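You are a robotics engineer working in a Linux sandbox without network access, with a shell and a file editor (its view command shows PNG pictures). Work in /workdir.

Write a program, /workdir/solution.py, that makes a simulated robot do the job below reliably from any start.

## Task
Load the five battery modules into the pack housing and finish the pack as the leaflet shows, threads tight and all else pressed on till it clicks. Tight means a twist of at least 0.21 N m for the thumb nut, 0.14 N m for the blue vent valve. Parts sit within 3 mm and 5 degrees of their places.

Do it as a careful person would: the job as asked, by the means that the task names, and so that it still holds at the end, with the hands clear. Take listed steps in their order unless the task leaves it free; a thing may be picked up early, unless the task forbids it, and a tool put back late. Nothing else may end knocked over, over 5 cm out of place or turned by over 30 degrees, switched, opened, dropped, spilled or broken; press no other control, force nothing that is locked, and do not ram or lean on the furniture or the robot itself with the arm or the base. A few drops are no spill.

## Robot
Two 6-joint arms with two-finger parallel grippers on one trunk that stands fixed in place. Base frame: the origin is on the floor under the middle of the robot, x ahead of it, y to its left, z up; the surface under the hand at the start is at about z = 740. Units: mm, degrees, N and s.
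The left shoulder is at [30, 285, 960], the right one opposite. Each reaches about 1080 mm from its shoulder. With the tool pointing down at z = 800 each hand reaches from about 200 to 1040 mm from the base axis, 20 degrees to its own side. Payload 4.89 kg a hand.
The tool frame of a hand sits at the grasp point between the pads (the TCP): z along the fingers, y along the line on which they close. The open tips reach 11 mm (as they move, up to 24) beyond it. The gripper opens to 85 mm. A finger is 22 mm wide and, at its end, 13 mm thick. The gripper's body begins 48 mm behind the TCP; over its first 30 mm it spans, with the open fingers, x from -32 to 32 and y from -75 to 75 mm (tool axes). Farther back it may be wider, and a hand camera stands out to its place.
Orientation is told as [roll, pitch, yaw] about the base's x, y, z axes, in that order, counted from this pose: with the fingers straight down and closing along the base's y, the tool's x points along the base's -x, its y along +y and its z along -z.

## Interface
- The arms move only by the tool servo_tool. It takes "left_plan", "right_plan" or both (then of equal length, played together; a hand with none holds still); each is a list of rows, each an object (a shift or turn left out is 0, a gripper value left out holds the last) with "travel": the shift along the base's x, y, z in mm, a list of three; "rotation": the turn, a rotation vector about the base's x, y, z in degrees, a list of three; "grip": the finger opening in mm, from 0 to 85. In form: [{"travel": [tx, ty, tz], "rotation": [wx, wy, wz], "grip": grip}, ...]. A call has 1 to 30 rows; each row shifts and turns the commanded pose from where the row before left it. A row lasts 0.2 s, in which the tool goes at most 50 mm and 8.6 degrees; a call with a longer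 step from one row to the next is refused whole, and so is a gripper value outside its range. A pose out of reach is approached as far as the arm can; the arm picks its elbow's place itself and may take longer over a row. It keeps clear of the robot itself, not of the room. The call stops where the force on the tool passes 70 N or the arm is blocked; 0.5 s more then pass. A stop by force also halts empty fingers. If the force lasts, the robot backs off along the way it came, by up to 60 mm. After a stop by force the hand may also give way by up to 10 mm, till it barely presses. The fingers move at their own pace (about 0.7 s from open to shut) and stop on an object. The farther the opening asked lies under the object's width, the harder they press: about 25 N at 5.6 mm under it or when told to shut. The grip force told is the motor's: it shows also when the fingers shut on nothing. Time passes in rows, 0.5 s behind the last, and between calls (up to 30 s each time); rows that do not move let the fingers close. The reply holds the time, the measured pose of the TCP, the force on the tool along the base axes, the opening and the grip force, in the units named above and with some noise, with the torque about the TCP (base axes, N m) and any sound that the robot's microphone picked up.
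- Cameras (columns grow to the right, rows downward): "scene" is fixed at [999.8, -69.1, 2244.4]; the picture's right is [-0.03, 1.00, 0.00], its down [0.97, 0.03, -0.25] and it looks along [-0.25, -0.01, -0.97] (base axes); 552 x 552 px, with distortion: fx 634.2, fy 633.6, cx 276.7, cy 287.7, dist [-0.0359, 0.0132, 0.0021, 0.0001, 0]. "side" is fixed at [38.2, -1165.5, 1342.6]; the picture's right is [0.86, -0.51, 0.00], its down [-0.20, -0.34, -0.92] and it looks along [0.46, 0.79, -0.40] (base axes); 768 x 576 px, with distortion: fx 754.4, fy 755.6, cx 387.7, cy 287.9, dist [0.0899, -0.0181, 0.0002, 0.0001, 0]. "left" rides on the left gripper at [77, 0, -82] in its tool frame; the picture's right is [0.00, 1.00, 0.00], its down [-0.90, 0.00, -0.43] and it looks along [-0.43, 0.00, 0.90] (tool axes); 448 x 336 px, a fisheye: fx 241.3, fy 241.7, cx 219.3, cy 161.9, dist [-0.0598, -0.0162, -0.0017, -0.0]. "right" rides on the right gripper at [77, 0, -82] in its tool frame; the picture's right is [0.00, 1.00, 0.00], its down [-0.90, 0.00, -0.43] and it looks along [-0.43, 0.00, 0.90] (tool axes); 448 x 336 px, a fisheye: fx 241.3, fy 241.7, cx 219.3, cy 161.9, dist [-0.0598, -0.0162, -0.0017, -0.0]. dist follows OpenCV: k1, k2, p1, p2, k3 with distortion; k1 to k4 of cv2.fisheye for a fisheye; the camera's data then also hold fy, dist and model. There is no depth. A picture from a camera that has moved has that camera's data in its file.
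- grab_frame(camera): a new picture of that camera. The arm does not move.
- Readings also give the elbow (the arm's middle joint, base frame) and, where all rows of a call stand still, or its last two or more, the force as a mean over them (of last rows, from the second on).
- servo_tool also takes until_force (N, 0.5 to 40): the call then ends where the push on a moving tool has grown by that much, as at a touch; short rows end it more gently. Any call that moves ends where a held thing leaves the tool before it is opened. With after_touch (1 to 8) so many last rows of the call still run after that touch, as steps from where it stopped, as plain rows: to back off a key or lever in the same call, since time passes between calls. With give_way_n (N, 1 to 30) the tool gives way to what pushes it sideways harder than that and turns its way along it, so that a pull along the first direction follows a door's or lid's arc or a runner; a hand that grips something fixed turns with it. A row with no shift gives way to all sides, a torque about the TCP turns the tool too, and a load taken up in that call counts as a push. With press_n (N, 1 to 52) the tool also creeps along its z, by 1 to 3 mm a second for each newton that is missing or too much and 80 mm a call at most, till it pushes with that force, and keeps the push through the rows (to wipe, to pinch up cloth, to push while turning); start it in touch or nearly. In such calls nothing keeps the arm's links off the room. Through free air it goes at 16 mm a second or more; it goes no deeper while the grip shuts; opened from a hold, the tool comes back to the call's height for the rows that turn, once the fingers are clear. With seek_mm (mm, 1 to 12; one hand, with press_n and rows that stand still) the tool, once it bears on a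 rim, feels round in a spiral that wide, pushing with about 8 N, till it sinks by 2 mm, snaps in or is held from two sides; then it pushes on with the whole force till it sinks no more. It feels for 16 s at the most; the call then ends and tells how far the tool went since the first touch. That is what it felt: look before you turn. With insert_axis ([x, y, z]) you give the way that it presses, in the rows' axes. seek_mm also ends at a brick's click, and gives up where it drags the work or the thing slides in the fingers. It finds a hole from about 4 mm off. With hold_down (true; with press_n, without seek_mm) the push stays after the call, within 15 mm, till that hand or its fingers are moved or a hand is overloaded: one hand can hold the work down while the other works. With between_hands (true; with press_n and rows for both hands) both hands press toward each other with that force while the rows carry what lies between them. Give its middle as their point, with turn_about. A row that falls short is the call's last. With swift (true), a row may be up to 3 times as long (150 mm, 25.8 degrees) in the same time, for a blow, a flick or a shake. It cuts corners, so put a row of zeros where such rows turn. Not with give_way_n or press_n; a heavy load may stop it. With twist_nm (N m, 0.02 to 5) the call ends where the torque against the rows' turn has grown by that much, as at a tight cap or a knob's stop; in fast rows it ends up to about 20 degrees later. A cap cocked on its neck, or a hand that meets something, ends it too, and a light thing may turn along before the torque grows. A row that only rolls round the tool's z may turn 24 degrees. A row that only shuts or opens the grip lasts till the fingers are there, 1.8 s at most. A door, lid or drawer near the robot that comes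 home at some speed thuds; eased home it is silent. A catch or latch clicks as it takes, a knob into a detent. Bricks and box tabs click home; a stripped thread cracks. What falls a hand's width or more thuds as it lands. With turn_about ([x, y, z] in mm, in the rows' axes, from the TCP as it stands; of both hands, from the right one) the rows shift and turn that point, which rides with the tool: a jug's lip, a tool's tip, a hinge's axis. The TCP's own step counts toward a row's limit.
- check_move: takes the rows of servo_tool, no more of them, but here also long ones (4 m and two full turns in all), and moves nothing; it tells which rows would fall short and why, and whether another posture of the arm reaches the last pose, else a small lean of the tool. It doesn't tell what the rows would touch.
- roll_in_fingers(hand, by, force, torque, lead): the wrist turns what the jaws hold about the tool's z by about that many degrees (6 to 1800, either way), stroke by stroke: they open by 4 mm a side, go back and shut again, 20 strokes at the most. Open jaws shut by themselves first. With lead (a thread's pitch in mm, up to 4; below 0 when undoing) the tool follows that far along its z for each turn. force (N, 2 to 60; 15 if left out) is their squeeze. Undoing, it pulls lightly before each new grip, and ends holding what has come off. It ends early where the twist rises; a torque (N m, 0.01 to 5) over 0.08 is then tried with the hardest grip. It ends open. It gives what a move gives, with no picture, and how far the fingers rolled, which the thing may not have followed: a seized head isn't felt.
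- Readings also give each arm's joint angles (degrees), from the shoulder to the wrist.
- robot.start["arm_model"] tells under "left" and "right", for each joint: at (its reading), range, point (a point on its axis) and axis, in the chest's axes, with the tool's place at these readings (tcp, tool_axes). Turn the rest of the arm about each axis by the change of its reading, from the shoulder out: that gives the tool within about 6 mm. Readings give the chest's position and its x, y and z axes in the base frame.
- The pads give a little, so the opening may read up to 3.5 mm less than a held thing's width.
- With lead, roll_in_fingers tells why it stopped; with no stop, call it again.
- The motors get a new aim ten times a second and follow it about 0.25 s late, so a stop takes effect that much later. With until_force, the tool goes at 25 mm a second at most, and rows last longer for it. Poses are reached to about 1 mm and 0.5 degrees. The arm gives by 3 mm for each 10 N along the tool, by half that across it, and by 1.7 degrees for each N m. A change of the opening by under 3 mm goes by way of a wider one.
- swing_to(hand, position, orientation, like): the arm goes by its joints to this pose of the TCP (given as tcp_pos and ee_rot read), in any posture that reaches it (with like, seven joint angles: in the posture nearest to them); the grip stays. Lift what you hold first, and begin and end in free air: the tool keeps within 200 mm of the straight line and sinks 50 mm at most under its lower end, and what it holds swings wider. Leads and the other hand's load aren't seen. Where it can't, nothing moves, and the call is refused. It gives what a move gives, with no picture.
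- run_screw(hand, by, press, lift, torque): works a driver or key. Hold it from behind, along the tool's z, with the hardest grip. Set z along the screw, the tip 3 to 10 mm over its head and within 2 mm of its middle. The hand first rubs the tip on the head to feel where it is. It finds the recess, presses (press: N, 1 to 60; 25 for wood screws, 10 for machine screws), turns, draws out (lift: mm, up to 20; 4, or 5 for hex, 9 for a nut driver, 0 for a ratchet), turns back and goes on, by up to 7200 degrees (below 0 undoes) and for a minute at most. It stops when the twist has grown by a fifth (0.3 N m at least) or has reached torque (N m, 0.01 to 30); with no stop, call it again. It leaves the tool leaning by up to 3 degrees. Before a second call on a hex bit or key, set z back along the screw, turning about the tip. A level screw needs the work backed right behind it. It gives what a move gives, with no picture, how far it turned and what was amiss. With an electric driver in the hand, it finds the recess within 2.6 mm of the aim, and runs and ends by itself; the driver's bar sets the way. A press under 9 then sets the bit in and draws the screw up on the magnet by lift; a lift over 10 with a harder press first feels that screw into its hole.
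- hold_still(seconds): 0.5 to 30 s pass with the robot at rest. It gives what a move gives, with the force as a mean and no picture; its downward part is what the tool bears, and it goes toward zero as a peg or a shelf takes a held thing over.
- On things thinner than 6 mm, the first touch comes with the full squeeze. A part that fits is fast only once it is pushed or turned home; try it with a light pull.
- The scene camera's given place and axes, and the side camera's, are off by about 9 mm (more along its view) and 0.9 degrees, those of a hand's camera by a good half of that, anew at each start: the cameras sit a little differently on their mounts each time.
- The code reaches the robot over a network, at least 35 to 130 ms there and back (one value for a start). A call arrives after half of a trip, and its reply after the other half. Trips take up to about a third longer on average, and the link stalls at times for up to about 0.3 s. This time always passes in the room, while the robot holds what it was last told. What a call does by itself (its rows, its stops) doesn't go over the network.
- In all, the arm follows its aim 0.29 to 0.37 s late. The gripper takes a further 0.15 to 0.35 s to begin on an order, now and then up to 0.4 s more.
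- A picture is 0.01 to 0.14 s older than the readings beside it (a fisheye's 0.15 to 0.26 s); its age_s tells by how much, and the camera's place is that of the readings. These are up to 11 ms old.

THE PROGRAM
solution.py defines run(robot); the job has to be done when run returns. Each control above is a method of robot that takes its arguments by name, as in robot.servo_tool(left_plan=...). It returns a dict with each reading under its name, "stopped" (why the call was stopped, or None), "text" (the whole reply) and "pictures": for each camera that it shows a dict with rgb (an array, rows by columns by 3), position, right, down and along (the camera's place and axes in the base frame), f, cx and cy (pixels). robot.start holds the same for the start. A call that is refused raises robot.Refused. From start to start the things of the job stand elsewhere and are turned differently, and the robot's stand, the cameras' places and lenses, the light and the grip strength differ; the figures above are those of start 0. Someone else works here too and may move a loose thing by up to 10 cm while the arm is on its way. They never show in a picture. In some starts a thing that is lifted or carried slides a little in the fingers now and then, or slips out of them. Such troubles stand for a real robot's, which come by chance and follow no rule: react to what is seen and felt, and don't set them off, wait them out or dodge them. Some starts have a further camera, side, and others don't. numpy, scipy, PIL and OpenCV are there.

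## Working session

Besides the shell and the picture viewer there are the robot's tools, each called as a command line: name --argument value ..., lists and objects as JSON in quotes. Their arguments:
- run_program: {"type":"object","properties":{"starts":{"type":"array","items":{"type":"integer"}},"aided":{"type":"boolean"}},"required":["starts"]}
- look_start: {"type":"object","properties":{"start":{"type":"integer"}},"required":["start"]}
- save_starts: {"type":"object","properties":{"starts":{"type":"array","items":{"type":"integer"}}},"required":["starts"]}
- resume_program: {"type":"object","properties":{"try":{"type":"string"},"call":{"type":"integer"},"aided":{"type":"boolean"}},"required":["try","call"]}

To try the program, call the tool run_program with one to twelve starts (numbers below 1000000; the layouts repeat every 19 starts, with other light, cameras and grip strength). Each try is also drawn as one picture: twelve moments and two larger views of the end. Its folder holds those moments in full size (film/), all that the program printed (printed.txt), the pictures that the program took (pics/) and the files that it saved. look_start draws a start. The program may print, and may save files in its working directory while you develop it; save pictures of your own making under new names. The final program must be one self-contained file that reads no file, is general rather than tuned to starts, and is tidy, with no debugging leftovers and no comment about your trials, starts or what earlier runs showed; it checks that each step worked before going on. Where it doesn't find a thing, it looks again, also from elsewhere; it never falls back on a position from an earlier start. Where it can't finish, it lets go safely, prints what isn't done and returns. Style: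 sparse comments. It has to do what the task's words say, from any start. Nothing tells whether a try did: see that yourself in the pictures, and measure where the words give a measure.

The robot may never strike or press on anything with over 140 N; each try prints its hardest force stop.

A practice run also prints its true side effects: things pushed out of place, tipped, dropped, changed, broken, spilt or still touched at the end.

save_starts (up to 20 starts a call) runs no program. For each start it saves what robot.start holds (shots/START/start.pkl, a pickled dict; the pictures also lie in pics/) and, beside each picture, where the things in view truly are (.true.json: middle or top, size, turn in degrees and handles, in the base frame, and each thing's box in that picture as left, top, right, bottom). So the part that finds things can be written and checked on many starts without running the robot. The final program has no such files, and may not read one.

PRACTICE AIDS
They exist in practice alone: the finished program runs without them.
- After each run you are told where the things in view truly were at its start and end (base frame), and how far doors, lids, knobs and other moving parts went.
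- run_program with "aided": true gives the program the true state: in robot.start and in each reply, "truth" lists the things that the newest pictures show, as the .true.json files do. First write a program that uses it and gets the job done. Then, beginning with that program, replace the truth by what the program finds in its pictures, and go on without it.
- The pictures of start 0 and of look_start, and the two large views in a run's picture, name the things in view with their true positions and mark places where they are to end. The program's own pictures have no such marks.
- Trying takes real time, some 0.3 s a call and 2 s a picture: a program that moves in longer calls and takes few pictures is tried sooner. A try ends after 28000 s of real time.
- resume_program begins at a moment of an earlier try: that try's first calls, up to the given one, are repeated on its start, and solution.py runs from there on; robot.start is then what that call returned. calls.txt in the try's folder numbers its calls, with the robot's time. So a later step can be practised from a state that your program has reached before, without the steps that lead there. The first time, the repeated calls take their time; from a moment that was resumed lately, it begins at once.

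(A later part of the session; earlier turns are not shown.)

```bash
cd /workdir; cat src/p4_job.py
```

```text
# ---------------------------------------------------------------- the bench

Grasp = namedtuple('Grasp', 'cost arm part hand room direct')
SPARE = 9            # opening beyond a part's width
HEADROOM = 100       # over the table, on the way
WIND = 158           # the wrist turns this far to either side
RELAY = 30           # cost of setting a part down to grip it anew


@cache
def holds(kind):
    """Ways to hold a part, least effort first: whether it can be fitted so, and the hand's pose in its frame."""
    found = []
    for shift, side, high, pitch, roll, yaw in product(
            kind.shifts, (0, 1.5, -1.5, 3, -3), (False, True), (0, 15, -15, 25, -25, 35, -35, 45, -45),
            (0, 8, -8, 16, -16) if kind.period else (0,), range(0, 360, 180 if kind.period else 15)):
        plain = not (high or pitch or roll or kind is MODULE and abs(shift) > 25)
        if (side or high) and (pitch or roll) or kind is BAR and not plain:
            continue
        hold = frame(shift, side * bool(kind.period), kind.top + 1 if high else kind.tips + 6, roll, pitch, yaw)
        hold = hold @ frame(0, side * (not kind.period), tip_reach(kind.width) - 6)
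        hold = frame(z=max(0, 2 - lowest_point(hold, kind.width + SPARE))) @ hold
        effort = (abs(shift) / 8 * (1 + 3 * (kind is MODULE)) + side ** 2 + 8 * high + abs(pitch) / 3
                  + abs(roll) * 1.2 + RELAY * (not plain))
        found.append((effort, plain, hold))
    return sorted(found, key=lambda hold: hold[0])


def centred(kind, pose):
    """A part's pose in the hand's frame once the pads have shut on it."""
    x, _, z, roll, pitch, yaw = numbers(pose)
    axis = pose[:3, 2]
    lean = frame(x, 0, z, pitch=np.degrees(np.arctan2(axis[0], axis[2])))
    return lean @ frame(yaw=180 * round(yaw / 180) if kind.period else yaw)


@dataclass
class Load:
    """A part in the fingers: its pose in the hand's frame, as it is and as the camera showed it."""
    kind: Kind
    pose: np.ndarray
    origin: np.ndarray
    seen: Fit = None


class Bench:
    """What is known of the table, and how the hands move over it."""

    def __init__(self, robot):
        self.robot = robot
        self.arms = [Arm(robot, name) for name in SIDES]
        self.scene_correction = np.eye(4)
        self.todo, self.fixed, self.loose = list(JOB), [], []
        self.table, self.housing, self.leaflet, self.stand = TABLE, None, None, None
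        self.leaflet_points, self.tabletop, self.spots = np.full((1, 3), 1e4), None, None

    def scene(self):
        return View('scene', self.robot.grab_frame(camera='scene')['pictures']['scene'], self.scene_correction)

    def park(self, arm):
        home = frame(290, 540 * arm.side, self.table + 320)
        if norm(arm.aim[:3] - home[:3, 3]) > 10:
            self.travel(arm, home)

    def clear_view(self):
        for arm in self.arms:
            self.park(arm)
        self.arms[0].rest(2)
        return self.scene()

    def get_bearings(self):
        """Finds the housing and the leaflet, and calibrates the cameras on the housing."""
        for _ in range(3):
            scene = self.clear_view()
            score, guess = Plan(scene).find_housing()
            if score < .3:
                continue
            self.locate_leaflet(scene, guess)
            views = [scene]
            for arm in self.arms:
                for y, distance, roll, pitch, yaw in ((60, 250, 0, 0, 70), (0, 230, 0, 25, 0), (40, 250, 0, -15, 0),
                                                      (0, 240, -22, 10, 0), (-40, 220, 0, 0, -10),
                                                      (0, 230, 0, 0, -100), (60, 240, 0, 0, -170)):
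                    hand = arm.facing(apply(guess, [24, y * arm.side, 30]), distance,
                                      roll * arm.side, pitch, yaw * arm.side)
                    if arm.reaches(hand):
                        self.visit(arm, hand, 85)
                        views.append(arm.look())
            housing, corrections, qualities = calibrate(views, guess)
            if all(sum(view.camera == arm.name and quality > .6 for view, quality in zip(views, qualities)) >= 4
                   for arm in self.arms):
                self.table, self.housing = housing[2, 3], housing
                self.scene_correction = corrections['scene']
                for arm in self.arms:
                    arm.correction = corrections[arm.name]
                self.locate_leaflet(scene, housing)
                self.fixed.append(Part(HOUSING_SOLID, housing))
                self.refresh(scene)
                self.search(BAR)
                bar = max((part for part in self.loose if part.kind is BAR), key=lambda part: part.trust)
                self.stand = Part(STAND, frame(*bar.xy, self.table, yaw=heading(bar.pose)))
                return
        raise Trouble("the housing wasn't found")

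    def locate_leaflet(self, scene, housing):
        plan = Plan(scene, self.table)
        plan.cover(Part(HOUSING_SOLID, housing))
        score, pose = plan.find_leaflet()
        if score < .3:
            raise Trouble("the leaflet wasn't found")
        self.leaflet = Part(LEAFLET, pose)
        self.leaflet_points = apply(pose, np.mgrid[0:302:21j, -214:214:30j, 4:5].reshape(3, -1).T)
        self.tabletop = plan.tabletop
        inner = cv2.erode(plan.tabletop, disc_kernel(40))[::10, ::10]
        self.spots = np.argwhere(inner) * 10 * Plan.CELL + Plan.CORNER

    def refresh(self, view):
        """Brings the list of loose parts up to date with a picture and returns those measured in it."""
        plan = Plan(view, self.table)
        plan.tabletop |= self.tabletop
        for part in [self.leaflet, *self.fixed]:
            plan.cover(part)
        kept, shown = [], []
        for part in self.loose:
            open_, bare = plan.shares(part)
            if open_ > (.75 if part.kind is BAR else .6) and view.visible(part.points).mean() > .9:
                shown.append(part)
            elif open_ < .15 or bare < .5 * open_:
                kept.append(part)
        for part in kept:
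            plan.cover(part)
        found = plan.find_parts(list(dict.fromkeys(step.kind for step in self.todo)))
        for part in shown:
            if np.subtract(*plan.shares(part)) > .4:
                kept.append(Part(part.kind, part.pose, .9 * part.trust))
        self.loose = kept + found
        return found

    def search(self, kind):
        """Looks for a part from above, then with the hands from close by."""
        def known():
            return any(part.kind is kind and part.trust > .3 for part in self.loose)

        if not known():
            self.refresh(self.clear_view())
        for arm in self.arms:
            for x, y in ((520, 330), (520, 560), (780, 540), (780, 330), (760, 110), (450, 110)):
                hand = frame(x, self.housing[1, 3] + y * arm.side, self.table + 210)
                if not known() and arm.reaches(hand) and self.room(arm, hand, 85, self.leaflet_points) > 20:
                    self.visit(arm, hand, 85)
                    self.refresh(arm.look())
        if not known():
            raise Trouble(f"no {kind.name} was found")

    def obstacles(self, but=None):
        return np.vstack([self.leaflet_points] + [part.points for part in self.fixed + self.loose if part is not but])

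    def room(self, arm, hand, opening, points):
        wrist = norm(points[:, None] - arm.posture(hand)[3], axis=2).min(initial=999) - 70
        return min(wrist, clearance(hand, opening, points))

    def aloft(self, arm, hand, load=None):
        """The pose over hand at which all that it carries passes over everything."""
        lowest = lowest_point(hand, 0)
        if load:
            lowest = min(lowest, apply(hand @ load.pose, load.kind.points)[:, 2].min())
        return frame(z=max(0, self.table + HEADROOM - lowest)) @ hand

    def travel(self, arm, hand, grip=None):
        """Goes up, over to the place above hand, and round the leaflet where that is in the way."""
        leaflet = cKDTree(self.leaflet_points)

        def room(at):
            pose = frame(*at)
            gap = self.room(arm, pose, 85, self.leaflet_points)
            if arm.held:
                gap = min(gap, leaflet.query(apply(pose @ arm.held.pose, arm.held.kind.points[::3]))[0].min())
            return gap if arm.posture(pose)[0] < 813 else -99

        def back(at):
            return np.r_[min(at[0] - 60, self.leaflet_points[:, 0].min() - 170), at[1:]]

        start = np.r_[self.aloft(arm, frame(*arm.aim), arm.held)[:3, 3], arm.aim[3:]]
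        end = arm.unwound(self.aloft(arm, hand, arm.held))
        least = min(20, room(start) - 2, room(end) - 2)
        for way in ([start, end], [start, back(start), end], [start, back(end), end],
                    [start, back(start), back(end), end]):
            if all(room(at) > least for a, b in zip(way, way[1:]) for at in np.linspace(a, b, 25)):
                break
        else:
            raise Trouble('there is no clear way')
        if start[2] > arm.aim[2] + 1:
            arm.go(start, pace=25 if arm.held else 45)
        for at in way[1:]:
            arm.go(at, grip=grip)

    def visit(self, arm, hand, grip=None):
        for other in self.arms:
            if other is not arm:
                self.park(other)
        self.travel(arm, hand, grip)

    def seat(self, step):
        return self.housing @ frame(step.x, step.y, step.z, yaw=step.yaw)

    def placing(self, arm, step, load):
        """The best pose of the hand with the load in its seat, or None."""
        seat, options = self.seat(step), []
        points = self.obstacles()
        points = points[norm(points[:, :2] - seat[:2, 3], axis=1) < 200]
        for yaw in np.arange(0, 360, step.kind.period or 30):
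            hand = seat @ frame(yaw=yaw) @ inv(load.pose)
            if arm.reaches(hand) and arm.reaches(self.aloft(arm, hand, load)):
                room = clearance(frame(z=step.release) @ hand, step.kind.width + 6, points)
                turn = abs(arm.unwound(hand)[5] - arm.aim[5]) if arm.held else 0
                swing = abs(wrap(heading(seat) + yaw - heading(load.origin)))
                if room > (.5 if arm.held else 2) and (step.kind is not BAR or swing < 90):
                    options.append((2 * max(0, 8 - room) + turn / 90, hand))
        return min(options, key=lambda option: option[0])[1] if options else None

    def best_grasp(self, step):
        """The cheapest grasp on any part of the step's kind."""
        self.search(step.kind)
        kind, best, direct = step.kind, None, {}
        parts = [part for part in self.loose if part.kind is kind and part.trust > .3]
        around = {}
        for part in parts:
            points = self.obstacles(but=part)
            around[part] = points[norm(points[:, :2] - part.xy, axis=1) < 330]
        for effort, plain, hold in holds(kind):
            if best and effort > best.cost:
                break
            for arm, part in product(self.arms, parts):
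                hand, load = part.pose @ hold, Load(kind, centred(kind, inv(hold)), part.pose)
                if not (arm.reaches(hand) and arm.reaches(self.aloft(arm, hand, load))):
                    continue
                sweep = np.vstack([around[part] - [0, 0, down] for down in ((0, 15, 30) if tilt(hold) > 1 else (0,))])
                room = self.room(arm, hand, kind.width + SPARE, sweep)
                if room < .7:
                    continue
                key = arm, *load.pose[:3, 3].round(), round(heading(hold)) * bool(kind.period)
                if plain and key not in direct:
                    direct[key] = self.placing(arm, step, load) is not None
                way = arm.unwound(hand) - arm.aim
                there = norm(way[:2]) < 12 and norm(way[3:]) < 8
                cost = (effort + 60 / (1 + min(room, 12)) + RELAY * (plain and not direct[key]) + 6 * (not there)
                        + norm(way[:2]) / 200 + abs(way[5]) / 90 + 60 * max(0, .55 - part.trust))
                if not best or cost < best.cost:
                    best = Grasp(cost, arm, part, hand, room, plain and direct[key])
        if not best:
            self.loose = [part for part in self.loose if part.kind is not kind]
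            raise Trouble(f'there is no way to grip the {kind.name}')
        return best

    def free_spot(self, arm, step):
        """The pose of the hand that sets its load down where a hand can take it straight to its seat."""
        load, seat, points = arm.held, self.seat(step), self.obstacles()
        if load.kind is BAR:
            return load.origin @ inv(load.pose)
        placers = [other for other in self.arms if other.reaches(frame(*seat[:2, 3], self.table + 150))]
        flat = cKDTree(points[:, :2])
        spots = self.spots[flat.query(self.spots)[0] > load.kind.width / 2 + 25]
        local = apply(inv(self.housing), np.c_[spots, np.zeros(len(spots))])
        spots = spots[(abs(local[:, 0] - 24) > 112) | (abs(local[:, 1]) > 225)]
        behind = apply(inv(self.leaflet.pose), np.c_[spots, np.full(len(spots), self.table)])
        spots = spots[(behind[:, 2] > 0) | (abs(behind[:, 1]) > 260)]
        for spot in sorted(spots, key=lambda xy: norm(xy - arm.aim[:2]) + norm(xy - seat[:2, 3])):
            above = frame(*spot, self.table + 170)
            for yaw in sorted(range(0, 360, 30), key=lambda yaw: abs(wrap(yaw))):
                part = Part(load.kind, frame(*spot, self.table, yaw=heading(frame(*arm.aim) @ load.pose) + yaw))
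                hand = part.pose @ inv(load.pose)
                if (any(other.reaches(above) for other in placers)
                        and arm.reaches(hand) and arm.reaches(self.aloft(arm, hand, load))
                        and flat.query(part.points[:, :2])[0].min() > 25
                        and self.room(arm, hand, load.kind.width + SPARE, points) > 8):
                    return hand
        raise Trouble('there is no free spot')


# ---------------------------------------------------------------- the work

class Assembler(Bench):

    def see_load(self, arm, guess):
        """The load's pose in the hand's frame as its camera shows it."""
        view = arm.look()
        found = fit(view, arm.held.kind, view.hand @ guess, (3, .5, 1.5, .3, 3, .3), (8, 5, 3, 2, 2), view.hand)
        pose = inv(view.hand) @ found.pose
        points = arm.held.kind.points[view.visible(apply(found.pose, arm.held.kind.points))]
        moved = norm(view.project(apply(found.pose, points)) - view.project(apply(view.hand @ guess, points)), axis=1)
        return found._replace(pose=pose), moved.mean() if len(moved) else np.inf

    def approach(self, step):
        """Brings a hand over a part and returns the grasp that its last look confirms."""
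        grasp = self.best_grasp(step)
        for _ in range(6):
            arm, over = grasp.arm, frame(z=self.table + 112 - lowest_point(grasp.hand, 85)) @ grasp.hand
            if step.kind is BAR:
                over = arm.facing(grasp.part.pose[:3, 3], 250, 0, 0, wrap(heading(grasp.part.pose) + 90, 180))
            self.visit(arm, over if step.kind is BAR else grasp.hand, 85)
            found = self.refresh(arm.look())
            arm.trim()
            planned, grasp = grasp, self.best_grasp(step)
            change = arm.unwound(grasp.hand) - arm.unwound(planned.hand)
            if grasp.arm is arm and norm(change[:2]) < 25 and norm(change[3:]) < 20:
                if grasp.part in found:
                    return grasp
                grasp.part.trust *= .7
                grasp = self.best_grasp(step)
        raise Trouble(f"the {step.kind.name} wasn't seen from close by")

    def pick(self, step):
        """Takes up a part; returns the arm and whether it can go straight to the seat."""
        _, arm, part, hand, room, direct = self.approach(step)
        kind, goal = part.kind, arm.unwound(hand)
        self.travel(arm, hand)
        arm.grip(kind.width + SPARE)
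        if room < 5:
            arm.line_up(goal + 55 * UP)
        if arm.go(goal, pace=5, rest=1, until_force=5):
            arm.go_level(arm.aim[2] + 30)
            raise Trouble(f'the fingers met something over the {kind.name}')
        arm.grip(kind.width - 12)
        arm.rest(2)
        load = arm.held = Load(kind, centred(kind, inv(arm.pose) @ part.pose), part.pose)
        load.seen, moved = self.see_load(arm, load.pose)
        log('GRIP', kind.name, numbers(load.pose), 'seen', numbers(inv(load.pose) @ load.seen.pose), load.seen.quality, moved)
        if not arm.grips(kind) or direct and (moved > 6 or load.seen.quality < .3):
            arm.held = None
            arm.grip(max(arm.opening, kind.width) + SPARE)
            raise Trouble(f"the {kind.name} wasn't where it had been seen")
        self.loose.remove(part)
        return arm, direct

    def check_load(self, arm):
        """Looks at the load, against another background if need be."""
        load = arm.held
        for rise in (0, 35, 35):
            arm.go_level(arm.aim[2] + rise)
            seen, moved = self.see_load(arm, load.seen.pose)
            log('LOAD', load.kind.name, numbers(inv(load.seen.pose) @ seen.pose), seen.quality, load.seen.quality, moved)
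            if not arm.grips(load.kind):
                raise Trouble(f'the {load.kind.name} slipped out')
            if moved < 2.5 and seen.quality > .5 * load.seen.quality:
                return
        raise Trouble(f'the {load.kind.name} slid in the fingers')

    def let_go(self, arm, spare=6):
        arm.go_level(arm.measured[2])
        arm.grip(arm.opening + spare)
        arm.held = None

    def set_down(self, arm, step):
        load, hand = arm.held, self.free_spot(arm, step)
        self.visit(arm, hand)
        goal = arm.unwound(hand)
        arm.go(goal + 30 * UP, pace=20, rest=1)
        arm.go(goal - 8 * UP, pace=2.5, until_force=6 if load.kind in (MODULE, BAR) else 4)
        self.let_go(arm, SPARE + 4)
        self.loose.append(Part(load.kind, hand @ load.pose, .6))

    def enter(self, arm, step, goal):
        """Feels the part into its seat. Where it catches, the sideways force tells the way; else it tries about."""
        over, along = goal + (step.entry - step.z) * UP, frame(*goal)[:2, 0]
        free, offset = arm.line_up(over + 3 * UP), np.zeros(6)
        for blind in (0, -1.2, 1.2, -2.2, 2.2, 0, -3.2, 3.2, 0, 0):
            arm.go(over + offset - 3.5 * UP, pace=1.5, rest=4)
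            change = arm.wrench - free
            log('PROBE', step.kind.name, offset[:2], arm.measured - over, change)
            if change[2] < step.drag and norm(change[3:5]) < .06 * step.drag:
                return
            sideways = norm(change[:2])
            offset[:2] = offset[:2] + .7 * change[:2] / sideways if sideways > 1.5 else blind * along
            arm.go_level(over[2] + 3)
            arm.go(over + offset + 2.5 * UP, rest=1)
        raise Trouble(f"the {step.kind.name} doesn't go into its seat")

    def lower(self, arm, step, goal):
        level = goal[2] + step.release
        for _ in range(3):
            arm.go_level(level - (.5 if step.release else 2.5), pace=2.5, rest=2, until_force=2 * step.drag + 3)
            log('LOWER', step.kind.name, arm.measured[2] - level)
            if arm.measured[2] < level + 2.5:
                return
        if step.release or arm.measured[2] > level + 6:
            raise Trouble(f'the {step.kind.name} sticks on its way in')

    def press(self, arm, step, height=0):
        """Presses on the part's top with the shut fingers; returns how far it stands over its place."""
        top = np.r_[apply(self.seat(step), [0, 0, step.kind.top + tip_reach(0)]), 0, 0, arm.aim[5]]
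        arm.go_level(top[2] + 22, pace=15)
        arm.grip(0)
        arm.go(top + (10 + height) * UP, pace=10)
        for force in (step.press,) if step.twist else (step.press, 1.8 * step.press):
            arm.go(top - (3 + force / 2.2) * UP, pace=2.5, rest=2, until_force=force)
            height = arm.measured[2] - top[2]
            log('PRESS', step.kind.name, height, arm.wrench[2])
            if height < 1.3:
                break
        arm.go_level(top[2] + 22, pace=15)
        return height

    def straddle(self, arm, step, height):
        """Lowers the open fingers round a threaded part that stands so far over its place."""
        goal = apply(self.seat(step), [0, 0, height + step.kind.tips + tip_reach(step.kind.width)])
        arm.grip(step.kind.width + 8)
        if arm.go(np.r_[goal, 0, 0, arm.aim[5]], pace=5, until_force=6):
            raise Trouble(f'the fingers met something by the {step.kind.name}')

    def wind_back(self, arm, step):
        arm.grip(step.kind.width + 8)
        arm.go(np.r_[self.seat(step)[:2, 3], arm.aim[2], 0, 0, arm.aim[5]])
        arm.twirl(WIND - arm.turn, rest=1)
        arm.grip(step.kind.width - 12)
        if not arm.grips(step.kind):
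            raise Trouble(f'the {step.kind.name} left its thread')

    def run_down(self, arm, step):
        """Turns a part down its thread till it is about to bear; returns how far it stands over its place."""
        height = step.release
        for gap in (1.2, -.1, -.1, -.1):
            self.straddle(arm, step, height)
            angle = (height - gap) / THREAD_PITCH * 360
            while angle > 10:
                self.wind_back(arm, step)
                stroke = min(angle, 2 * WIND)
                angle = 0 if arm.twirl(-stroke, THREAD_PITCH * stroke / 360, twist_nm=.12) else angle - stroke
            self.let_go(arm)
            height = self.press(arm, step, height)
            if height < .35 or height > step.release + 2:
                break
        return height

    def tighten(self, step):
        """Turns on in small steps till the twist at the wrist is well over what is asked, or the pads slip there."""
        above = self.seat(step) @ frame(z=60)
        arm = min(self.arms, key=lambda arm: (not arm.reaches(self.aloft(arm, above)),
                                              norm(arm.aim[:2] - above[:2, 3])))
        if norm(arm.aim[:2] - above[:2, 3]) > 10:
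            self.visit(arm, above)
        self.straddle(arm, step, 0)
        self.wind_back(arm, step)
        twists = []
        for _ in range(80):
            if arm.turn < 20 - WIND:
                self.wind_back(arm, step)
            if max(twists[-2:], default=0) < .05 and len(twists) != 1:
                twists = []
                if not arm.twirl(-WIND - arm.turn, twist_nm=.09):
                    continue
            arm.twirl(-3.5, rest=4)
            twists.append(arm.wrench[5])
            slipping = len(twists) > 14 and max(twists[-12:]) < max(twists[:-12]) + .02
            if len(twists) > 1 and min(twists[-2:]) > step.twist + .07 or slipping and sorted(twists)[-2] > 1.1 * step.twist:
                break
        else:
            raise Trouble(f"the {step.kind.name} doesn't get tight")
        log('TIGHT', step.kind.name, np.array(twists))
        self.let_go(arm)
        if abs(self.press(arm, step)) > 1.8:
            raise Trouble(f"the {step.kind.name} is tight before its seat")

    def install(self, step):
        for _ in range(3):
            arm, direct = self.pick(step)
            hand = self.placing(arm, step, arm.held) if direct else None
            if hand is not None:
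                break
            self.set_down(arm, step)
        else:
            raise Trouble(f"the {step.kind.name} can't be brought to its seat")
        goal = arm.unwound(hand)
        self.visit(arm, hand)
        self.check_load(arm)
        self.enter(arm, step, goal)
        self.lower(arm, step, goal)
        load, held_at = arm.held, arm.measured
        self.let_go(arm)
        height = self.run_down(arm, step) if step.twist else self.press(arm, step)
        if height > 1.8:
            arm.grip(step.kind.width + SPARE)
            arm.go(held_at + 22 * UP)
            arm.go(held_at, pace=4, until_force=5)
            arm.grip(step.kind.width - 12)
            arm.held = load
        if abs(height) > 1.8:
            raise Trouble(f"the {step.kind.name} doesn't sit in its place")

    def recover(self, step):
        """Empties the hands safely."""
        for arm in self.arms:
            if arm.held:
                arm.rest(2)
                if arm.grips(arm.held.kind):
                    self.set_down(arm, step)
                else:
                    log('DROP', arm.held.kind.name, numbers(arm.pose @ arm.held.pose))
                    arm.held = None
                    self.travel(arm, arm.pose, 85)
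                    arm.look()
                    self.refresh(self.clear_view())

    def insist(self, action, step):
        for _ in range(6):
            try:
                self.recover(step)
                return action(step)
            except Trouble as trouble:
                print(f'Trying again: {trouble}.')
                log('TROUBLE', trouble)
        raise Trouble(f'the {step.kind.name} failed too often')

    def work(self):
        self.get_bearings()
        for kind, steps in groupby(JOB, lambda step: step.kind):
            steps = list(steps)
            for step in steps:
                self.insist(self.install, step)
                self.fixed.append(Part(kind, self.seat(step)))
                self.todo.remove(step)
            if kind is BAR:
                self.fixed.append(self.stand)
            # One nut tightened alone would lever the bar's other end up, so all are run down first.
            for step in steps[::-1] + steps[1:]:
                if step.twist:
                    self.insist(self.tighten, step)


def run(robot):
    assembler = Assembler(robot)
    try:
        assembler.work()
    except (Trouble, robot.Refused) as trouble:
        print(f'Giving up: {trouble}.')
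        assembler.recover(assembler.todo[0])
    for arm in assembler.arms:
        assembler.park(arm)
    assembler.scene()
    print('Not done: ' + ', '.join(step.kind.name for step in assembler.todo) if assembler.todo else 'The pack is done.')
```

```bash
cd /workdir/runs; for s in 3 4 7 8 9 10 11 13 14 15 16 18; do echo "== $s"; grep -E "^(TROUBLE|DROP)" 018_start$s/log.txt | cut -c1-120 | uniq -c; grep -E "^TIGHT" 018_start$s/log.txt | cut -c1-220; done; cat ../dev/drops.py
```

```text
== 3
      1 TROUBLE the thumb nut wasn't where it had been seen
TIGHT thumb nut [0.06, 0.08, 0.05, 0.11, 0.08, 0.09, 0.09, 0.13, 0.1, 0.09, 0.16, 0.17, 0.13, 0.19, 0.04, 0.18, 0.2, 0.22, 0.25, 0.27, 0.27, 0.34, 0.15, 0.36, 0.41]
TIGHT thumb nut [0.11, 0.13, 0.05, 0.09, 0.13, 0.14, 0.14, 0.14, 0.13, 0.15, 0.17, 0.18, 0.2, 0.16, 0.24, 0.21, 0.23, 0.23, 0.21, 0.26, 0.21, 0.28, 0.32, 0.28, 0.31, 0.23, 0.29, 0.46]
TIGHT thumb nut [0.29, 0.43]
TIGHT vent valve [0.11, 0.17, 0.23, 0.22]
== 4
      1 TROUBLE the thumb nut doesn't get tight
      1 TROUBLE stopped in row 1 (left hand): the held thing left the tool; the commanded pose is now the measured one
      1 DROP coolant cap [684.79, -104.88, 839.58, 0.2, 0.0, 0.0]
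      2 TROUBLE the coolant cap doesn't go into its seat
      3 TROUBLE the coolant cap sticks on its way in
TIGHT thumb nut [0.21, 0.23, 0.14, 0.15, 0.09, 0.06, -0.01, 0.25, 0.25, 0.21, 0.15, 0.14, 0.11, 0.08, 0.06, 0.01, 0.29, 0.23, 0.18, 0.17, 0.14, 0.13, 0.12, 0.01, 0.07, 0.22, 0.2, 0.14, 0.14]
TIGHT thumb nut [0.26, 0.18, 0.19, 0.14, 0.14, 0.11, 0.07, 0.02, 0.12, 0.25, 0.18, 0.16, 0.18, 0.12, 0.11]
TIGHT thumb nut [0.26, 0.26, 0.15, 0.16, 0.04, 0.06, -0.01, 0.08, 0.2, 0.26, 0.19, 0.19, 0.1, 0.11, 0.12]
== 7
TIGHT thumb nut [0.13, 0.07, 0.12, 0.1, 0.13, 0.13, 0.11, 0.13, 0.23, 0.18, 0.19, 0.23, 0.18, 0.22, 0.23, 0.24, 0.24, 0.21, 0.18, 0.14, 0.13]
TIGHT thumb nut [0.08, 0.06, 0.07, 0.1, 0.11, 0.12, 0.08, 0.16, 0.22, 0.16, 0.17, 0.18, 0.13, 0.24, 0.29, 0.25, 0.27, 0.23, 0.24, 0.22, 0.19, 0.14, 0.16, 0.06, -0.02, 0.15, 0.23]
TIGHT thumb nut [0.35, 0.28, 0.21, 0.14, 0.14, 0.1, 0.11, -0.02, 0.14, 0.33, 0.2, 0.18, 0.22, 0.15, 0.13]
TIGHT vent valve [0.14, 0.11, 0.19, 0.16, 0.07, 0.04, 0.08, 0.08, 0.18, 0.3, 0.31]
== 8
      1 TROUBLE stopped in row 2 (left hand): the held thing left the tool; the commanded pose is now the measured one
      1 DROP clamp bar [793.21, -77.59, 838.99, 0.4, 0.0, 88.6]
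      1 TROUBLE the red pole cover slid in the fingers
      1 TROUBLE stopped in row 5 (right hand): the held thing left the tool; the commanded pose is now the measured one
      1 DROP vent valve [873.4, -379.98, 841.59, 0.1, 0.03, 0.0]
      5 TROUBLE the vent valve wasn't where it had been seen
TIGHT thumb nut [0.08, 0.12, 0.11, 0.09, 0.08, 0.1, 0.18, 0.13, 0.12, 0.13, 0.17, 0.22, 0.23, 0.25, 0.3, 0.22, 0.25, 0.19, 0.28, 0.39, 0.2, 0.32, 0.37]
TIGHT thumb nut [0.16, 0.14, 0.14, 0.11, 0.12, 0.16, 0.17, 0.2, 0.21, 0.13, 0.12, 0.22, 0.25, 0.21, 0.18, 0.09, 0.16, 0.01, 0.22, 0.26, 0.22, 0.34, 0.37]
TIGHT thumb nut [0.26, 0.35, 0.28, 0.22, 0.16, 0.24, 0.02, 0.09, 0.04, 0.28, 0.46, 0.36]
== 9
      5 TROUBLE the fingers met something over the link
TIGHT thumb nut [0.11, 0.1, 0.12, 0.11, 0.12, 0.1, 0.17, 0.16, 0.07, 0.19, 0.16, 0.24, 0.22, 0.16, 0.19, 0.19, 0.28, 0.31, 0.32]
TIGHT thumb nut [0.08, 0.18, 0.08, 0.17, 0.19, 0.18, 0.2, 0.19, 0.25, 0.25, 0.23, 0.22, 0.31, 0.29]
TIGHT thumb nut [0.27, 0.48, 0.35]
TIGHT vent valve [0.21, 0.21, 0.24, 0.28]
== 10
      6 TROUBLE the fingers met something over the coolant cap
TIGHT thumb nut [0.07, 0.06, 0.05, 0.06, 0.1, 0.15, 0.12, 0.06, 0.16, 0.14, 0.17, 0.24, 0.23, 0.23, 0.22, 0.3, 0.28, 0.2, 0.27, 0.19, 0.17, 0.17, 0.13, 0.02, 0.29, 0.25, 0.22, 0.34, 0.22, 0.17, 0.27, 0.28, 0.14, 0.09, 0.
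TIGHT thumb nut [0.01, 0.15, 0.05, 0.04, 0.05, 0.18, 0.19, 0.17, 0.2, 0.15, 0.2, 0.22, 0.17, 0.18, 0.2, 0.25, 0.21, 0.31, 0.32]
TIGHT thumb nut [0.43, 0.31]
== 11
      1 TROUBLE the module slid in the fingers
      1 TROUBLE stopped in row 8 (right hand): the held thing left the tool; the commanded pose is now the measured one
      1 DROP red pole cover [489.75, 168.32, 839.5, -0.1, -0.6, 49.1]
      2 TROUBLE the red pole cover wasn't where it had been seen
      1 TROUBLE the red pole cover doesn't go into its seat
      2 TROUBLE the red pole cover wasn't where it had been seen
TIGHT thumb nut [0.09, 0.08, 0.05, 0.1, 0.09, 0.07, 0.09, 0.13, 0.14, 0.17, 0.14, 0.14, 0.22, 0.2, 0.21, 0.22, 0.17, 0.12, 0.11, 0.23, 0.19, 0.28, 0.37, 0.4]
TIGHT thumb nut [0.09, -0.04, 0.06, 0.09, 0.07, 0.06, 0.08, 0.13, 0.07, 0.07, 0.08, 0.13, 0.12, 0.11, 0.12, 0.11, 0.09, 0.13, 0.12, 0.15, 0.11, 0.18, 0.16, 0.18, 0.08, 0.15, 0.16, 0.16, 0.28, 0.21, 0.24, 0.29, 0.27, 0.17
TIGHT thumb nut [0.45, 0.46]
== 13
      1 TROUBLE the module sticks on its way in
      1 TROUBLE stopped in row 6 (left hand): the held thing left the tool; the commanded pose is now the measured one
      1 DROP thumb nut [636.39, 164.58, 840.0, -0.14, -0.24, -0.0]
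      6 TROUBLE the thumb nut doesn't get tight
== 14
      1 TROUBLE the link wasn't where it had been seen
TIGHT thumb nut [0.1, 0.07, 0.1, 0.14, 0.12, 0.11, 0.26, 0.17, 0.16, 0.19, 0.18, 0.22, 0.19, 0.23, 0.23, 0.22, 0.14, 0.1, 0.13, 0.1, 0.11, 0.02, 0.12, 0.25]
TIGHT thumb nut [0.16, 0.17, 0.22, 0.27, 0.26, 0.25, 0.26, 0.23, 0.23, 0.2, 0.17, 0.14, 0.07, 0.05, -0.01, 0.19]
TIGHT thumb nut [0.29, 0.3]
TIGHT vent valve [0.02, 0.05, 0.1, 0.07, 0.1, 0.09, 0.2, 0.2, 0.19, 0.26, 0.3]
== 15
TIGHT thumb nut [0.09, 0.18, 0.15, 0.11, 0.12, 0.13, 0.11, 0.16, 0.17, 0.18, 0.2, 0.21, 0.25, 0.2, 0.32, 0.29]
TIGHT thumb nut [0.14, 0.02, 0.1, 0.03, 0.09, 0.1, 0.14, 0.16, 0.17, 0.11, 0.17, 0.18, 0.2, 0.19, 0.26, 0.2, 0.24, 0.28, 0.25, 0.2, 0.2, 0.02, 0.07, 0.29, 0.26, 0.34, 0.26, 0.35, 0.35]
TIGHT thumb nut [0.26, 0.49, 0.35]
TIGHT vent valve [0.15, 0.19, 0.17, 0.23, 0.31]
== 16
      1 TROUBLE the fingers met something over the module
      1 TROUBLE the red pole cover slid in the fingers
      6 TROUBLE the coolant cap wasn't seen from close by
TIGHT thumb nut [0.07, 0.1, 0.08, 0.11, 0.03, 0.16, 0.06, 0.07, 0.06, 0.25, 0.15, 0.07, 0.11, 0.14, 0.09, 0.21, 0.11, 0.23, 0.21, 0.21, 0.24, 0.13]
TIGHT thumb nut [0.19, 0.17, 0.28, 0.24, 0.21, 0.27, 0.25, 0.32, 0.28, 0.27, 0.31, 0.36]
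TIGHT thumb nut [-0.14, 0.07, 0.39, 0.21, 0.41, 0.25, 0.4, 0.2, 0.18, 0.27, 0.18, 0.13, 0.06, 0.02, 0.24]
== 18
      2 TROUBLE the module sticks on its way in
      6 TROUBLE the red pole cover slid in the fingers
TIGHT thumb nut [0.1, 0.09, 0.07, 0.06, 0.11, 0.13, 0.14, 0.14, 0.18, 0.19, 0.17, 0.14, 0.2, 0.18, 0.18, 0.19, 0.24, 0.21, 0.12, 0.11, 0.11, -0.02, 0.2, 0.25, 0.32, 0.22, 0.35, 0.3]
TIGHT thumb nut [-0.05, 0.07, 0.23, 0.33, 0.42]
TIGHT thumb nut [0.24, 0.29, 0.32]
from rec import *
import re
ims=[]
for d in sorted(sum([glob.glob(f'/workdir/runs/{int(r):03d}_*') for r in sys.argv[1:]],[])):
    L=open(d+'/log.txt').read().split('\n')
    for i,l in enumerate(L):
        if l.startswith('DROP'):
            g=max(k for k in range(i) if L[k].startswith('GRIP')); t0=[float(x.split()[1]) for x in L[:g] if x.startswith('   #') and 'view' not in x][-1]
            k=next(k for k in range(g,i) if L[k].startswith('   #') and 'view' not in L[k] and ('left the tool' in L[k] or k==i-1))
            n=int(next(x for x in L[i:] if ' view ' in x).split()[2]); v=load(d,n)
            print(d[-11:],l[:75],'dt',round(float(L[k].split()[1])-t0,1),'calls',k-g,'view',n,[x[x.index('heard'):][:12] for x in L[k:i+3] if 'heard' in x])
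            ims.append(show(v))
save(ims,3)
```

View /workdir/start0/pics/000_scene.png

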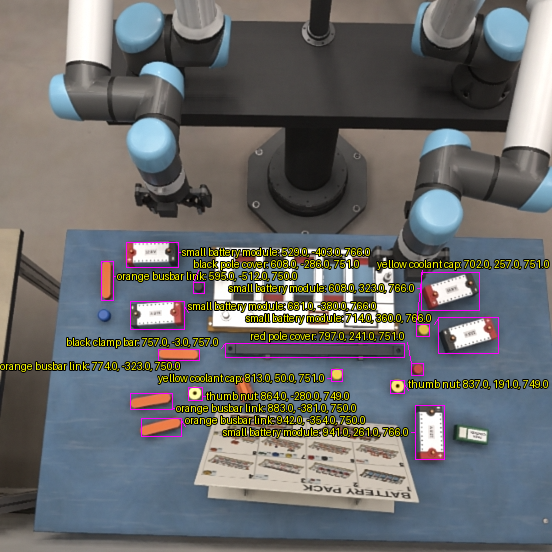

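```bash
cd /workdir; grep -l roll_in runs/*/calls.txt | head; ls dev; ls runs | head -40; grep -n "roll_in" -r dev/*.py | head
```

```text
runs/012_start38/calls.txt
base0.py
base1.py
base2.py
cal1.py
cam.py
dims.py
dims2.py
drops.py
ed.py
geo.py
par_cam.pkl
par_tcp.pkl
rec.py
t1.py
t10.py
t11.py
t2.py
t3.py
t4.py
t5.py
t6.py
t6s.py
t7.py
t8.py
t9.py
002_start0
003_start0
004_start0
005_start0
006_start0
007_start0
008_start0
009_start0
010_start0
011_start0
012_start0
012_start38
013_start0
013_start38
013_start57
013_start76
014_start1
014_start10
014_start11
014_start12
014_start17
014_start2
014_start3
014_start5
014_start6
014_start7
014_start8
014_start9
015_start1
015_start2
016_start0
017_start1
017_start12
017_start2
017_start5
017_start6
017_start9
018_start10
018_start11
018_start13
dev/base2.py:98:        o=a.call('roll_in_fingers','  roll',hand=a.h,by=360 if k==0 else 1440,force=15,torque=torque,lead=1.25); print('   t',o['t'],a.get('joint angles')[6]); truth(a,'thumb'); a.shot(f'{name}_{k}')
```

```bash
cd /workdir/runs/018_start13; n=$(grep -n "^DROP" log.txt | cut -d: -f1); sed -n "$((n-6)),$((n+150))p" log.txt | cut -c1-190 | grep -vE " view " | awk 'NR<12 || /PRESS|PROBE|LOWER|GRIP|LOAD/'; n=$(grep -n "doesn't get tight" log.txt | head -1| cut -d: -f1); sed -n "$((n-45)),$((n+2))p" log.txt | cut -c1-150
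```

```text
GRIP thumb nut [-0.67, 0.0, -31.4, -0.05, 0.19, -15.0] seen [-0.05, 0.19, 0.35, -0.14, 0.54, -0.0] 1.0 0.66
   #357 618.8 l 5 867.5 46.8 873.2 R 0.0 -0.2 15.0 F 1.0 0.5 0.0 M 0.02 0.04 -0.01 g 29.0 20.1 
   #358 621.1 l 6 636.9 164.9 871.3 R -0.2 -0.4 15.0 F -1.2 0.5 -0.1 M -0.03 0.01 -0.01 g 17.6 0.0 stopped in row 6 (left hand): the held thing left the tool; the commanded pose is now the m
TROUBLE stopped in row 6 (left hand): the held thing left the tool; the commanded pose is now the measured one
   #359 622.3 l 2 636.8 164.8 871.4 R -0.2 -0.4 15.0 F 0.3 -0.1 -1.0 M 0.03 -0.02 -0.01 g 17.6 0.0 
DROP thumb nut [636.39, 164.58, 840.0, -0.14, -0.24, -0.0]
   #360 624.2 l 1 636.8 164.8 871.4 R -0.2 -0.4 15.0 F -0.2 -0.4 0.3 M 0.02 -0.01 -0.02 g 85.1 0.1 
   #361 625.4 l 2 636.8 164.8 871.4 R -0.2 -0.4 15.0 F 0.1 -1.2 0.6 M -0.03 0.01 -0.02 g 85.1 0.1 
   #363 629.0 l 13 289.4 540.7 1060.8 R -0.4 -0.4 0.1 F -0.3 0.0 0.7 M 0.02 -0.02 0.0 g 85.1 0.1 
   #364 630.1 l 2 289.3 540.8 1061.1 R -0.3 -0.2 0.1 F -0.3 0.1 0.5 M -0.01 0.0 0.02 g 85.1 0.1 
   #366 637.8 l 16 833.2 133.6 864.9 R -0.3 -0.2 0.1 F 0.1 0.4 -0.2 M 0.0 0.02 0.01 g 85.1 0.1 
GRIP thumb nut [2.27, 0.0, -29.0, 0.0, -0.1, -0.1] seen [-0.23, 0.18, 0.18, -0.0, 0.44, 0.0] 1.0 0.35
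LOAD thumb nut [-0.47, -0.01, -0.12, -0.0, 1.85, -0.0] 0.94 1.0 0.41
PROBE thumb nut [0.0, 0.0] [0.14, -0.3, -5.8, 0.1, 0.1, 0.09] [-0.65, 1.55, 0.02, 0.01, 0.0, -0.03]
LOWER thumb nut 0.2
PRESS thumb nut 1.0 0.8
PRESS thumb nut 0.1 1.1
   #493 875.2 l 5 634.7 168.0 842.3 R 0.1 -0.2 -14.9 F -0.7 0.9 -0.7 M 0.08 -0.03 0.11 g 30.1 19.4 
   #494 877.0 l 5 634.7 168.0 842.3 R 0.1 -0.1 -18.4 F 0.6 -0.3 -0.4 M -0.13 0.0 0.03 g 30.1 19.4 
   #495 878.8 l 5 634.7 168.0 842.2 R 0.1 -0.1 -22.1 F 0.0 -0.2 -0.2 M 0.12 -0.03 0.0 g 29.3 20.2 
   #496 879.9 l 8 634.6 168.3 842.3 R 0.0 -0.2 -33.4 F -0.2 0.3 -0.4 M 0.04 -0.03 0.02 g 29.2 20.0 stopped in row 3 (left hand): the torque grew by th
   #497 881.7 l 5 634.7 168.3 842.3 R 0.0 -0.2 -35.9 F -1.7 -0.4 1.0 M -0.05 0.05 0.17 g 29.6 19.1 
   #498 883.5 l 5 634.7 168.3 842.2 R 0.1 -0.1 -39.4 F -0.8 0.2 0.6 M 0.08 -0.08 0.11 g 29.6 19.5 
   #499 885.3 l 5 634.7 168.4 842.2 R 0.1 -0.1 -42.9 F 0.5 1.1 -0.3 M -0.06 0.08 0.14 g 29.9 20.1 
   #500 887.1 l 5 634.9 168.1 842.2 R 0.2 -0.1 -46.5 F 1.6 2.2 0.4 M 0.1 -0.07 0.1 g 29.9 19.9 
   #501 888.9 l 5 634.4 168.7 842.2 R 0.3 -0.1 -50.0 F 1.8 2.9 -0.8 M 0.09 -0.08 0.04 g 29.9 19.5 
   #502 890.7 l 5 634.1 169.0 842.1 R 0.4 0.0 -53.7 F 1.8 3.4 0.1 M 0.11 -0.04 0.02 g 29.4 19.5 
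   #503 891.8 l 6 634.6 169.0 841.9 R 0.2 -0.3 -66.5 F 1.3 1.2 0.5 M -0.02 -0.02 0.05 g 29.4 19.2 stopped in row 3 (left hand): the torque grew by the
   #504 893.6 l 5 634.5 169.4 841.9 R 0.1 -0.3 -67.5 F 1.2 -0.1 0.4 M -0.02 -0.05 0.18 g 29.4 19.3 
   #505 896.3 l 5 634.6 168.8 842.2 R 0.1 -0.3 -71.2 F 0.3 -0.2 0.4 M -0.06 -0.03 0.12 g 29.4 19.9 
   #506 898.1 l 5 634.8 168.9 842.3 R 0.0 -0.3 -74.7 F -2.5 -2.2 -0.1 M -0.05 0.1 0.13 g 29.9 19.6 
   #507 899.9 l 5 635.0 168.3 842.4 R -0.1 -0.4 -78.2 F -4.5 -0.6 0.4 M -0.01 0.02 0.13 g 29.9 19.8 
   #508 901.7 l 5 634.9 169.1 842.5 R -0.1 -0.4 -81.7 F -1.2 -1.9 0.0 M 0.0 -0.01 0.08 g 29.9 19.8 
   #509 903.5 l 5 635.0 169.7 842.3 R -0.1 -0.5 -85.2 F -0.9 -1.6 0.1 M -0.01 0.06 0.02 g 29.7 20.1 
   #510 905.3 l 5 635.1 169.9 842.6 R -0.1 -0.4 -88.9 F 1.1 0.0 -0.2 M -0.04 0.03 0.0 g 29.4 20.0 
   #511 906.3 l 5 635.2 170.1 843.1 R 0.1 -0.4 -92.6 F 0.5 0.4 0.0 M -0.01 -0.01 -0.18 g 28.8 19.4 stopped in row 2 (left hand): the torque grew by th
   #512 908.1 l 5 635.3 170.2 843.1 R 0.1 -0.4 -95.1 F 1.1 -0.4 -0.1 M -0.02 -0.05 0.17 g 29.1 19.4 
   #513 909.9 l 5 635.4 169.9 843.0 R -0.1 -0.5 -98.8 F -2.9 0.2 1.4 M 0.02 0.16 0.15 g 29.4 19.8 
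   #514 912.6 l 5 635.5 169.9 843.0 R -0.1 -0.5 -102.5 F -0.7 0.3 2.1 M -0.01 0.07 0.12 g 29.4 19.8 
   #515 914.4 l 5 635.6 169.8 842.8 R -0.1 -0.5 -105.8 F -1.4 -0.7 2.8 M -0.08 -0.06 0.11 g 29.9 19.7 
   #516 916.2 l 5 635.7 170.0 842.5 R 0.1 -0.4 -109.5 F 3.9 -0.2 1.5 M 0.0 0.0 0.08 g 29.9 19.6 
   #517 918.0 l 5 635.6 169.6 842.4 R 0.2 -0.3 -112.9 F 3.7 1.4 3.5 M 0.01 -0.01 0.05 g 29.9 19.2 
   #518 919.8 l 5 635.7 169.5 842.4 R 0.3 -0.3 -116.4 F 5.3 -0.3 -0.2 M -0.01 -0.02 0.05 g 29.4 20.4 
   #519 921.6 l 5 635.5 169.2 842.2 R 0.2 -0.3 -120.1 F 7.9 -1.4 0.0 M 0.0 -0.08 0.02 g 29.2 19.4 
   #520 923.6 l 5 636.2 170.0 842.5 R 0.2 -0.5 -123.5 F 5.8 -3.5 0.3 M 0.02 -0.04 0.11 g 28.7 20.0 
   #521 925.4 l 5 636.2 169.9 842.5 R 0.4 -0.4 -126.7 F 7.1 -2.0 0.7 M 0.01 -0.08 0.21 g 29.0 20.0 
   #522 927.2 l 5 636.3 169.7 842.5 R 0.2 -0.5 -130.3 F 3.0 -0.9 0.5 M -0.04 -0.03 0.19 g 29.7 19.9 
   #523 929.0 l 5 636.3 169.7 842.5 R 0.5 -0.4 -133.7 F 7.0 -4.6 -0.1 M 0.01 -0.09 0.22 g 30.1 19.7 
   #524 930.8 l 5 636.0 169.2 842.4 R 0.2 -0.5 -137.5 F 6.5 -2.8 -0.8 M 0.0 -0.07 0.11 g 30.1 19.5 
   #525 932.6 l 5 636.1 169.2 842.4 R 0.4 -0.4 -141.0 F 5.0 -4.0 -0.1 M -0.01 -0.04 0.1 g 30.1 19.9 
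   #526 934.4 l 5 636.0 169.0 842.4 R 0.3 -0.3 -144.8 F 2.2 -3.9 2.2 M -0.03 -0.03 0.01 g 29.5 20.2 
   #527 936.2 l 5 635.6 168.6 842.3 R 0.2 -0.2 -148.3 F 3.4 -3.3 -1.0 M -0.05 -0.06 0.03 g 29.5 19.9 
   #528 937.3 l 2 635.7 168.4 842.4 R 0.3 -0.6 -157.2 F 0.6 -2.1 0.3 M -0.05 -0.04 0.03 g 29.2 19.4 stopped in row 2 (left hand): the torque grew by t
   #529 939.1 l 5 635.9 168.5 842.4 R 0.2 -0.6 -159.3 F 0.9 -0.8 0.7 M 0.02 -0.03 0.18 g 29.6 19.6 
   #530 940.5 l 1 635.9 168.5 842.4 R 0.2 -0.6 -159.8 F 0.1 0.1 0.7 M 0.0 -0.02 -0.03 g 37.7 0.1 
   #531 941.5 l 1 635.1 168.3 842.6 R 0.0 0.1 -159.8 F 0.2 -0.1 -0.4 M -0.01 0.02 -0.02 g 37.7 0.1 
   #532 945.7 l 17 635.7 168.7 842.6 R -0.1 0.0 146.8 F 0.3 -0.3 0.5 M 0.04 0.0 0.01 g 37.7 0.0 
   #533 947.1 l 1 635.3 168.1 842.7 R -0.1 0.0 146.7 F -1.2 -2.4 -0.3 M 0.14 -0.03 -0.07 g 29.3 20.0 
   #534 948.9 l 5 635.9 167.5 842.6 R 0.1 0.0 143.4 F -0.4 -2.6 0.5 M -0.07 0.06 0.25 g 29.3 19.3 
   #535 950.7 l 5 635.9 167.3 842.5 R 0.1 0.0 140.2 F 0.6 -0.6 0.3 M 0.02 -0.06 0.2 g 30.0 19.8 
   #536 952.5 l 5 636.0 167.2 842.5 R 0.1 0.0 136.4 F 1.5 0.1 0.1 M -0.02 0.01 0.2 g 30.0 20.1 
   #537 954.3 l 5 635.9 167.1 842.5 R 0.1 0.1 133.0 F 0.8 0.6 -0.1 M 0.05 -0.04 0.11 g 29.8 20.0 
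TROUBLE the thumb nut doesn't get tight
   #538 955.7 l 1 636.0 167.1 842.5 R 0.1 0.1 132.5 F 1.1 0.5 -0.4 M 0.0 -0.01 -0.01 g 38.5 0.0 
   #539 956.7 l 1 636.0 167.1 842.5 R 0.1 0.1 132.5 F -0.5 0.1 0.2 M -0.01 0.01 -0.03 g 38.5 0.0 
```

```bash
cd /workdir/runs/012_start38; ls; grep -n "roll" printed.txt log.txt 2>/dev/null | cut -c1-420 | head -20; grep -n roll calls.txt | head; sed -n 85,110p ../../dev/base2.py
```

```text
calls.txt
film
film.png
nut_0.pkl
nut_1.pkl
nut_2.pkl
nut_3.pkl
pics
printed.txt
solution.py
valve_0.pkl
valve_1.pkl
printed.txt:9:  roll 683.9 -80.0 828.7 R -0.1 -0.1 0.2 F -0.7 -0.4 -0.1 M 0.01 0.0 -0.01 g 41.9 0.2 fingers rolled: 360.0 | strokes: 4
printed.txt:12:  roll 683.7 -79.8 826.7 R -0.3 -0.1 0.9 F 0.3 -0.7 0.3 M -0.01 0.0 -0.01 g 40.9 0.0 fingers rolled: 692.0 | strokes: 7 | stopped: the twist at the wrist rose to the torque asked for
printed.txt:27:  roll 585.0 -227.8 851.7 R -0.2 -0.5 0.2 F 0.3 0.3 0.3 M 0.03 0.02 -0.01 g 44.8 0.0 fingers rolled: 360.0 | strokes: 4
printed.txt:30:  roll 585.0 -227.9 849.3 R -0.2 0.1 -138.9 F 0.3 0.5 -0.6 M -0.01 0.03 0.0 g 44.4 0.1 fingers rolled: 1040.0 | strokes: 7
printed.txt:33:  roll 584.7 -228.3 845.3 R 0.0 1.0 -149.1 F 0.6 -0.3 0.4 M 0.0 0.04 0.01 g 44.4 0.2 fingers rolled: 910.0 | strokes: 6
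printed.txt:36:  roll 584.9 -228.3 844.9 R 0.6 -0.3 3.4 F -0.5 0.5 -0.4 M 0.04 0.0 0.0 g 44.4 0.0 fingers rolled: 433.0 | strokes: 5 | stopped: the twist at the wrist rose to the torque asked for
20:20 61.9 s roll_in_fingers
23:23 123.2 s roll_in_fingers
65:65 217.7 s roll_in_fingers
68:68 285.6 s roll_in_fingers
71:71 350.6 s roll_in_fingers
74:74 399.1 s roll_in_fingers
    print('   truth',[(t.get('middle'),t.get('turn',t.get('turned'))) if 0 else {k:v for k,v in t.items() if k not in('name','box','size','boxes','handles')} for t in o.get('truth',[]) if word in str(t)])
def snap(a,name,x,y,yaw,w,ztip,tx,ty,tyaw,ztop,hpart,z0=740):
    a.pick(name,x,y,yaw,w,ztip); a.shot(name+'_g'); h=a.g0[2]-z0
    u=np.array([np.cos(np.radians(yaw)),np.sin(np.radians(yaw))]); off=(a.g0[:2]-[x,y])@u
    t=H[:2]+[tx,ty]+off*np.array([np.cos(np.radians(tyaw)),np.sin(np.radians(tyaw))])
    a.above(*t,740+ztop+h+3,tyaw,890); a.shot(name+'_a'); print('  TCP over bottom',h)
    a.z(740+ztop+h-26,step=2.5,until_force=3,tag='  down'); a.push(8,2,12); a.shot(name+'_b'); z=a.pos()[2]-h+hpart
    a.release(w,z+35); a.move([*(H[:2]+[tx,ty]),z+35],grip=0); a.grip(0); a.z(z+16,step=2.5,until_force=3,tag='  top'); a.push(6,4,38); a.z(z+40,free=False); a.grip(40); a.z(890); a.shot(name+'_c')
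def screw(a,name,x,y,w,tx,ty,ztop,torque,n):
    a.pick(name,x,y,0,w,748); h=a.g0[2]-740
    t=H[:2]+[tx,ty]+[a.g0[0]-x,0]; a.above(*t,740+ztop+h+3,0,890); print('  TCP over bottom',h)
    a.z(740+ztop+h-16,step=2.5,until_force=3,tag='  down'); a.push(3,1,3)
    for k in range(n):
        o=a.call('roll_in_fingers','  roll',hand=a.h,by=360 if k==0 else 1440,force=15,torque=torque,lead=1.25); print('   t',o['t'],a.get('joint angles')[6]); truth(a,'thumb'); a.shot(f'{name}_{k}')
        if 'tight' in o['text'] or 'twist' in o['text']: break
    a.sync(); a.grip(w+10); a.z(890)
def safe(f,a,*k,**kw):
    try: f(a,*k,**kw)
    except Exception as e: print('FAILED',repr(e)); a.sync(); a.grip(60); a.z(900)
def fastscrew(a,name,x,y,w,tx,ty,ztop,torque):
    a.pick(name,x,y,0,w,748); h=a.g0[2]-740
    t=H[:2]+[tx,ty]+[a.g0[0]-x,0]; a.above(*t,740+ztop+h+3,150,890); print('  TCP over bottom',h)
    a.z(740+ztop+h-16,step=2.5,until_force=3,tag='  down'); a.push(1,1,3)
    for k in range(12):
        o=a.rows([{'rotation':[0,0,-20],'travel':[0,0,-1.25/18]}]*15,'  turn',twist_nm=.1); print('   t',o['t'],a.get('joint angles')[6])
        if o['stopped']: break
```

```bash
cd /workdir/runs; for d in 01[4-8]_*; do echo -n "$d: "; grep -oE " g (29|30|28|51|50|52)\.[0-9] [0-9]+\.[0-9]" $d/log.txt | awk '$3>8{s+=$3;n++} END{if(n) printf "%.1f\n", s/n; else print ""}'; done | paste - - - -
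```

```text
014_start1: 	014_start10: 	014_start11: 	014_start12: 
014_start17: 	014_start2: 	014_start3: 	014_start5: 
014_start6: 	014_start7: 	014_start8: 	014_start9: 
015_start1: 41.8	015_start2: 19.8	016_start0: 	017_start1: 41.8
017_start12: 41.8	017_start2: 19.8	017_start5: 38.8	017_start6: 34.8
017_start9: 41.8	018_start10: 29.8	018_start11: 36.8	018_start13: 19.8
018_start14: 25.8	018_start15: 38.8	018_start16: 33.8	018_start18: 38.8
018_start3: 39.8	018_start4: 20.8	018_start7: 22.8	018_start8: 33.8
018_start9: 41.8			grep: 016_start0/log.txt: No such file or directory
```

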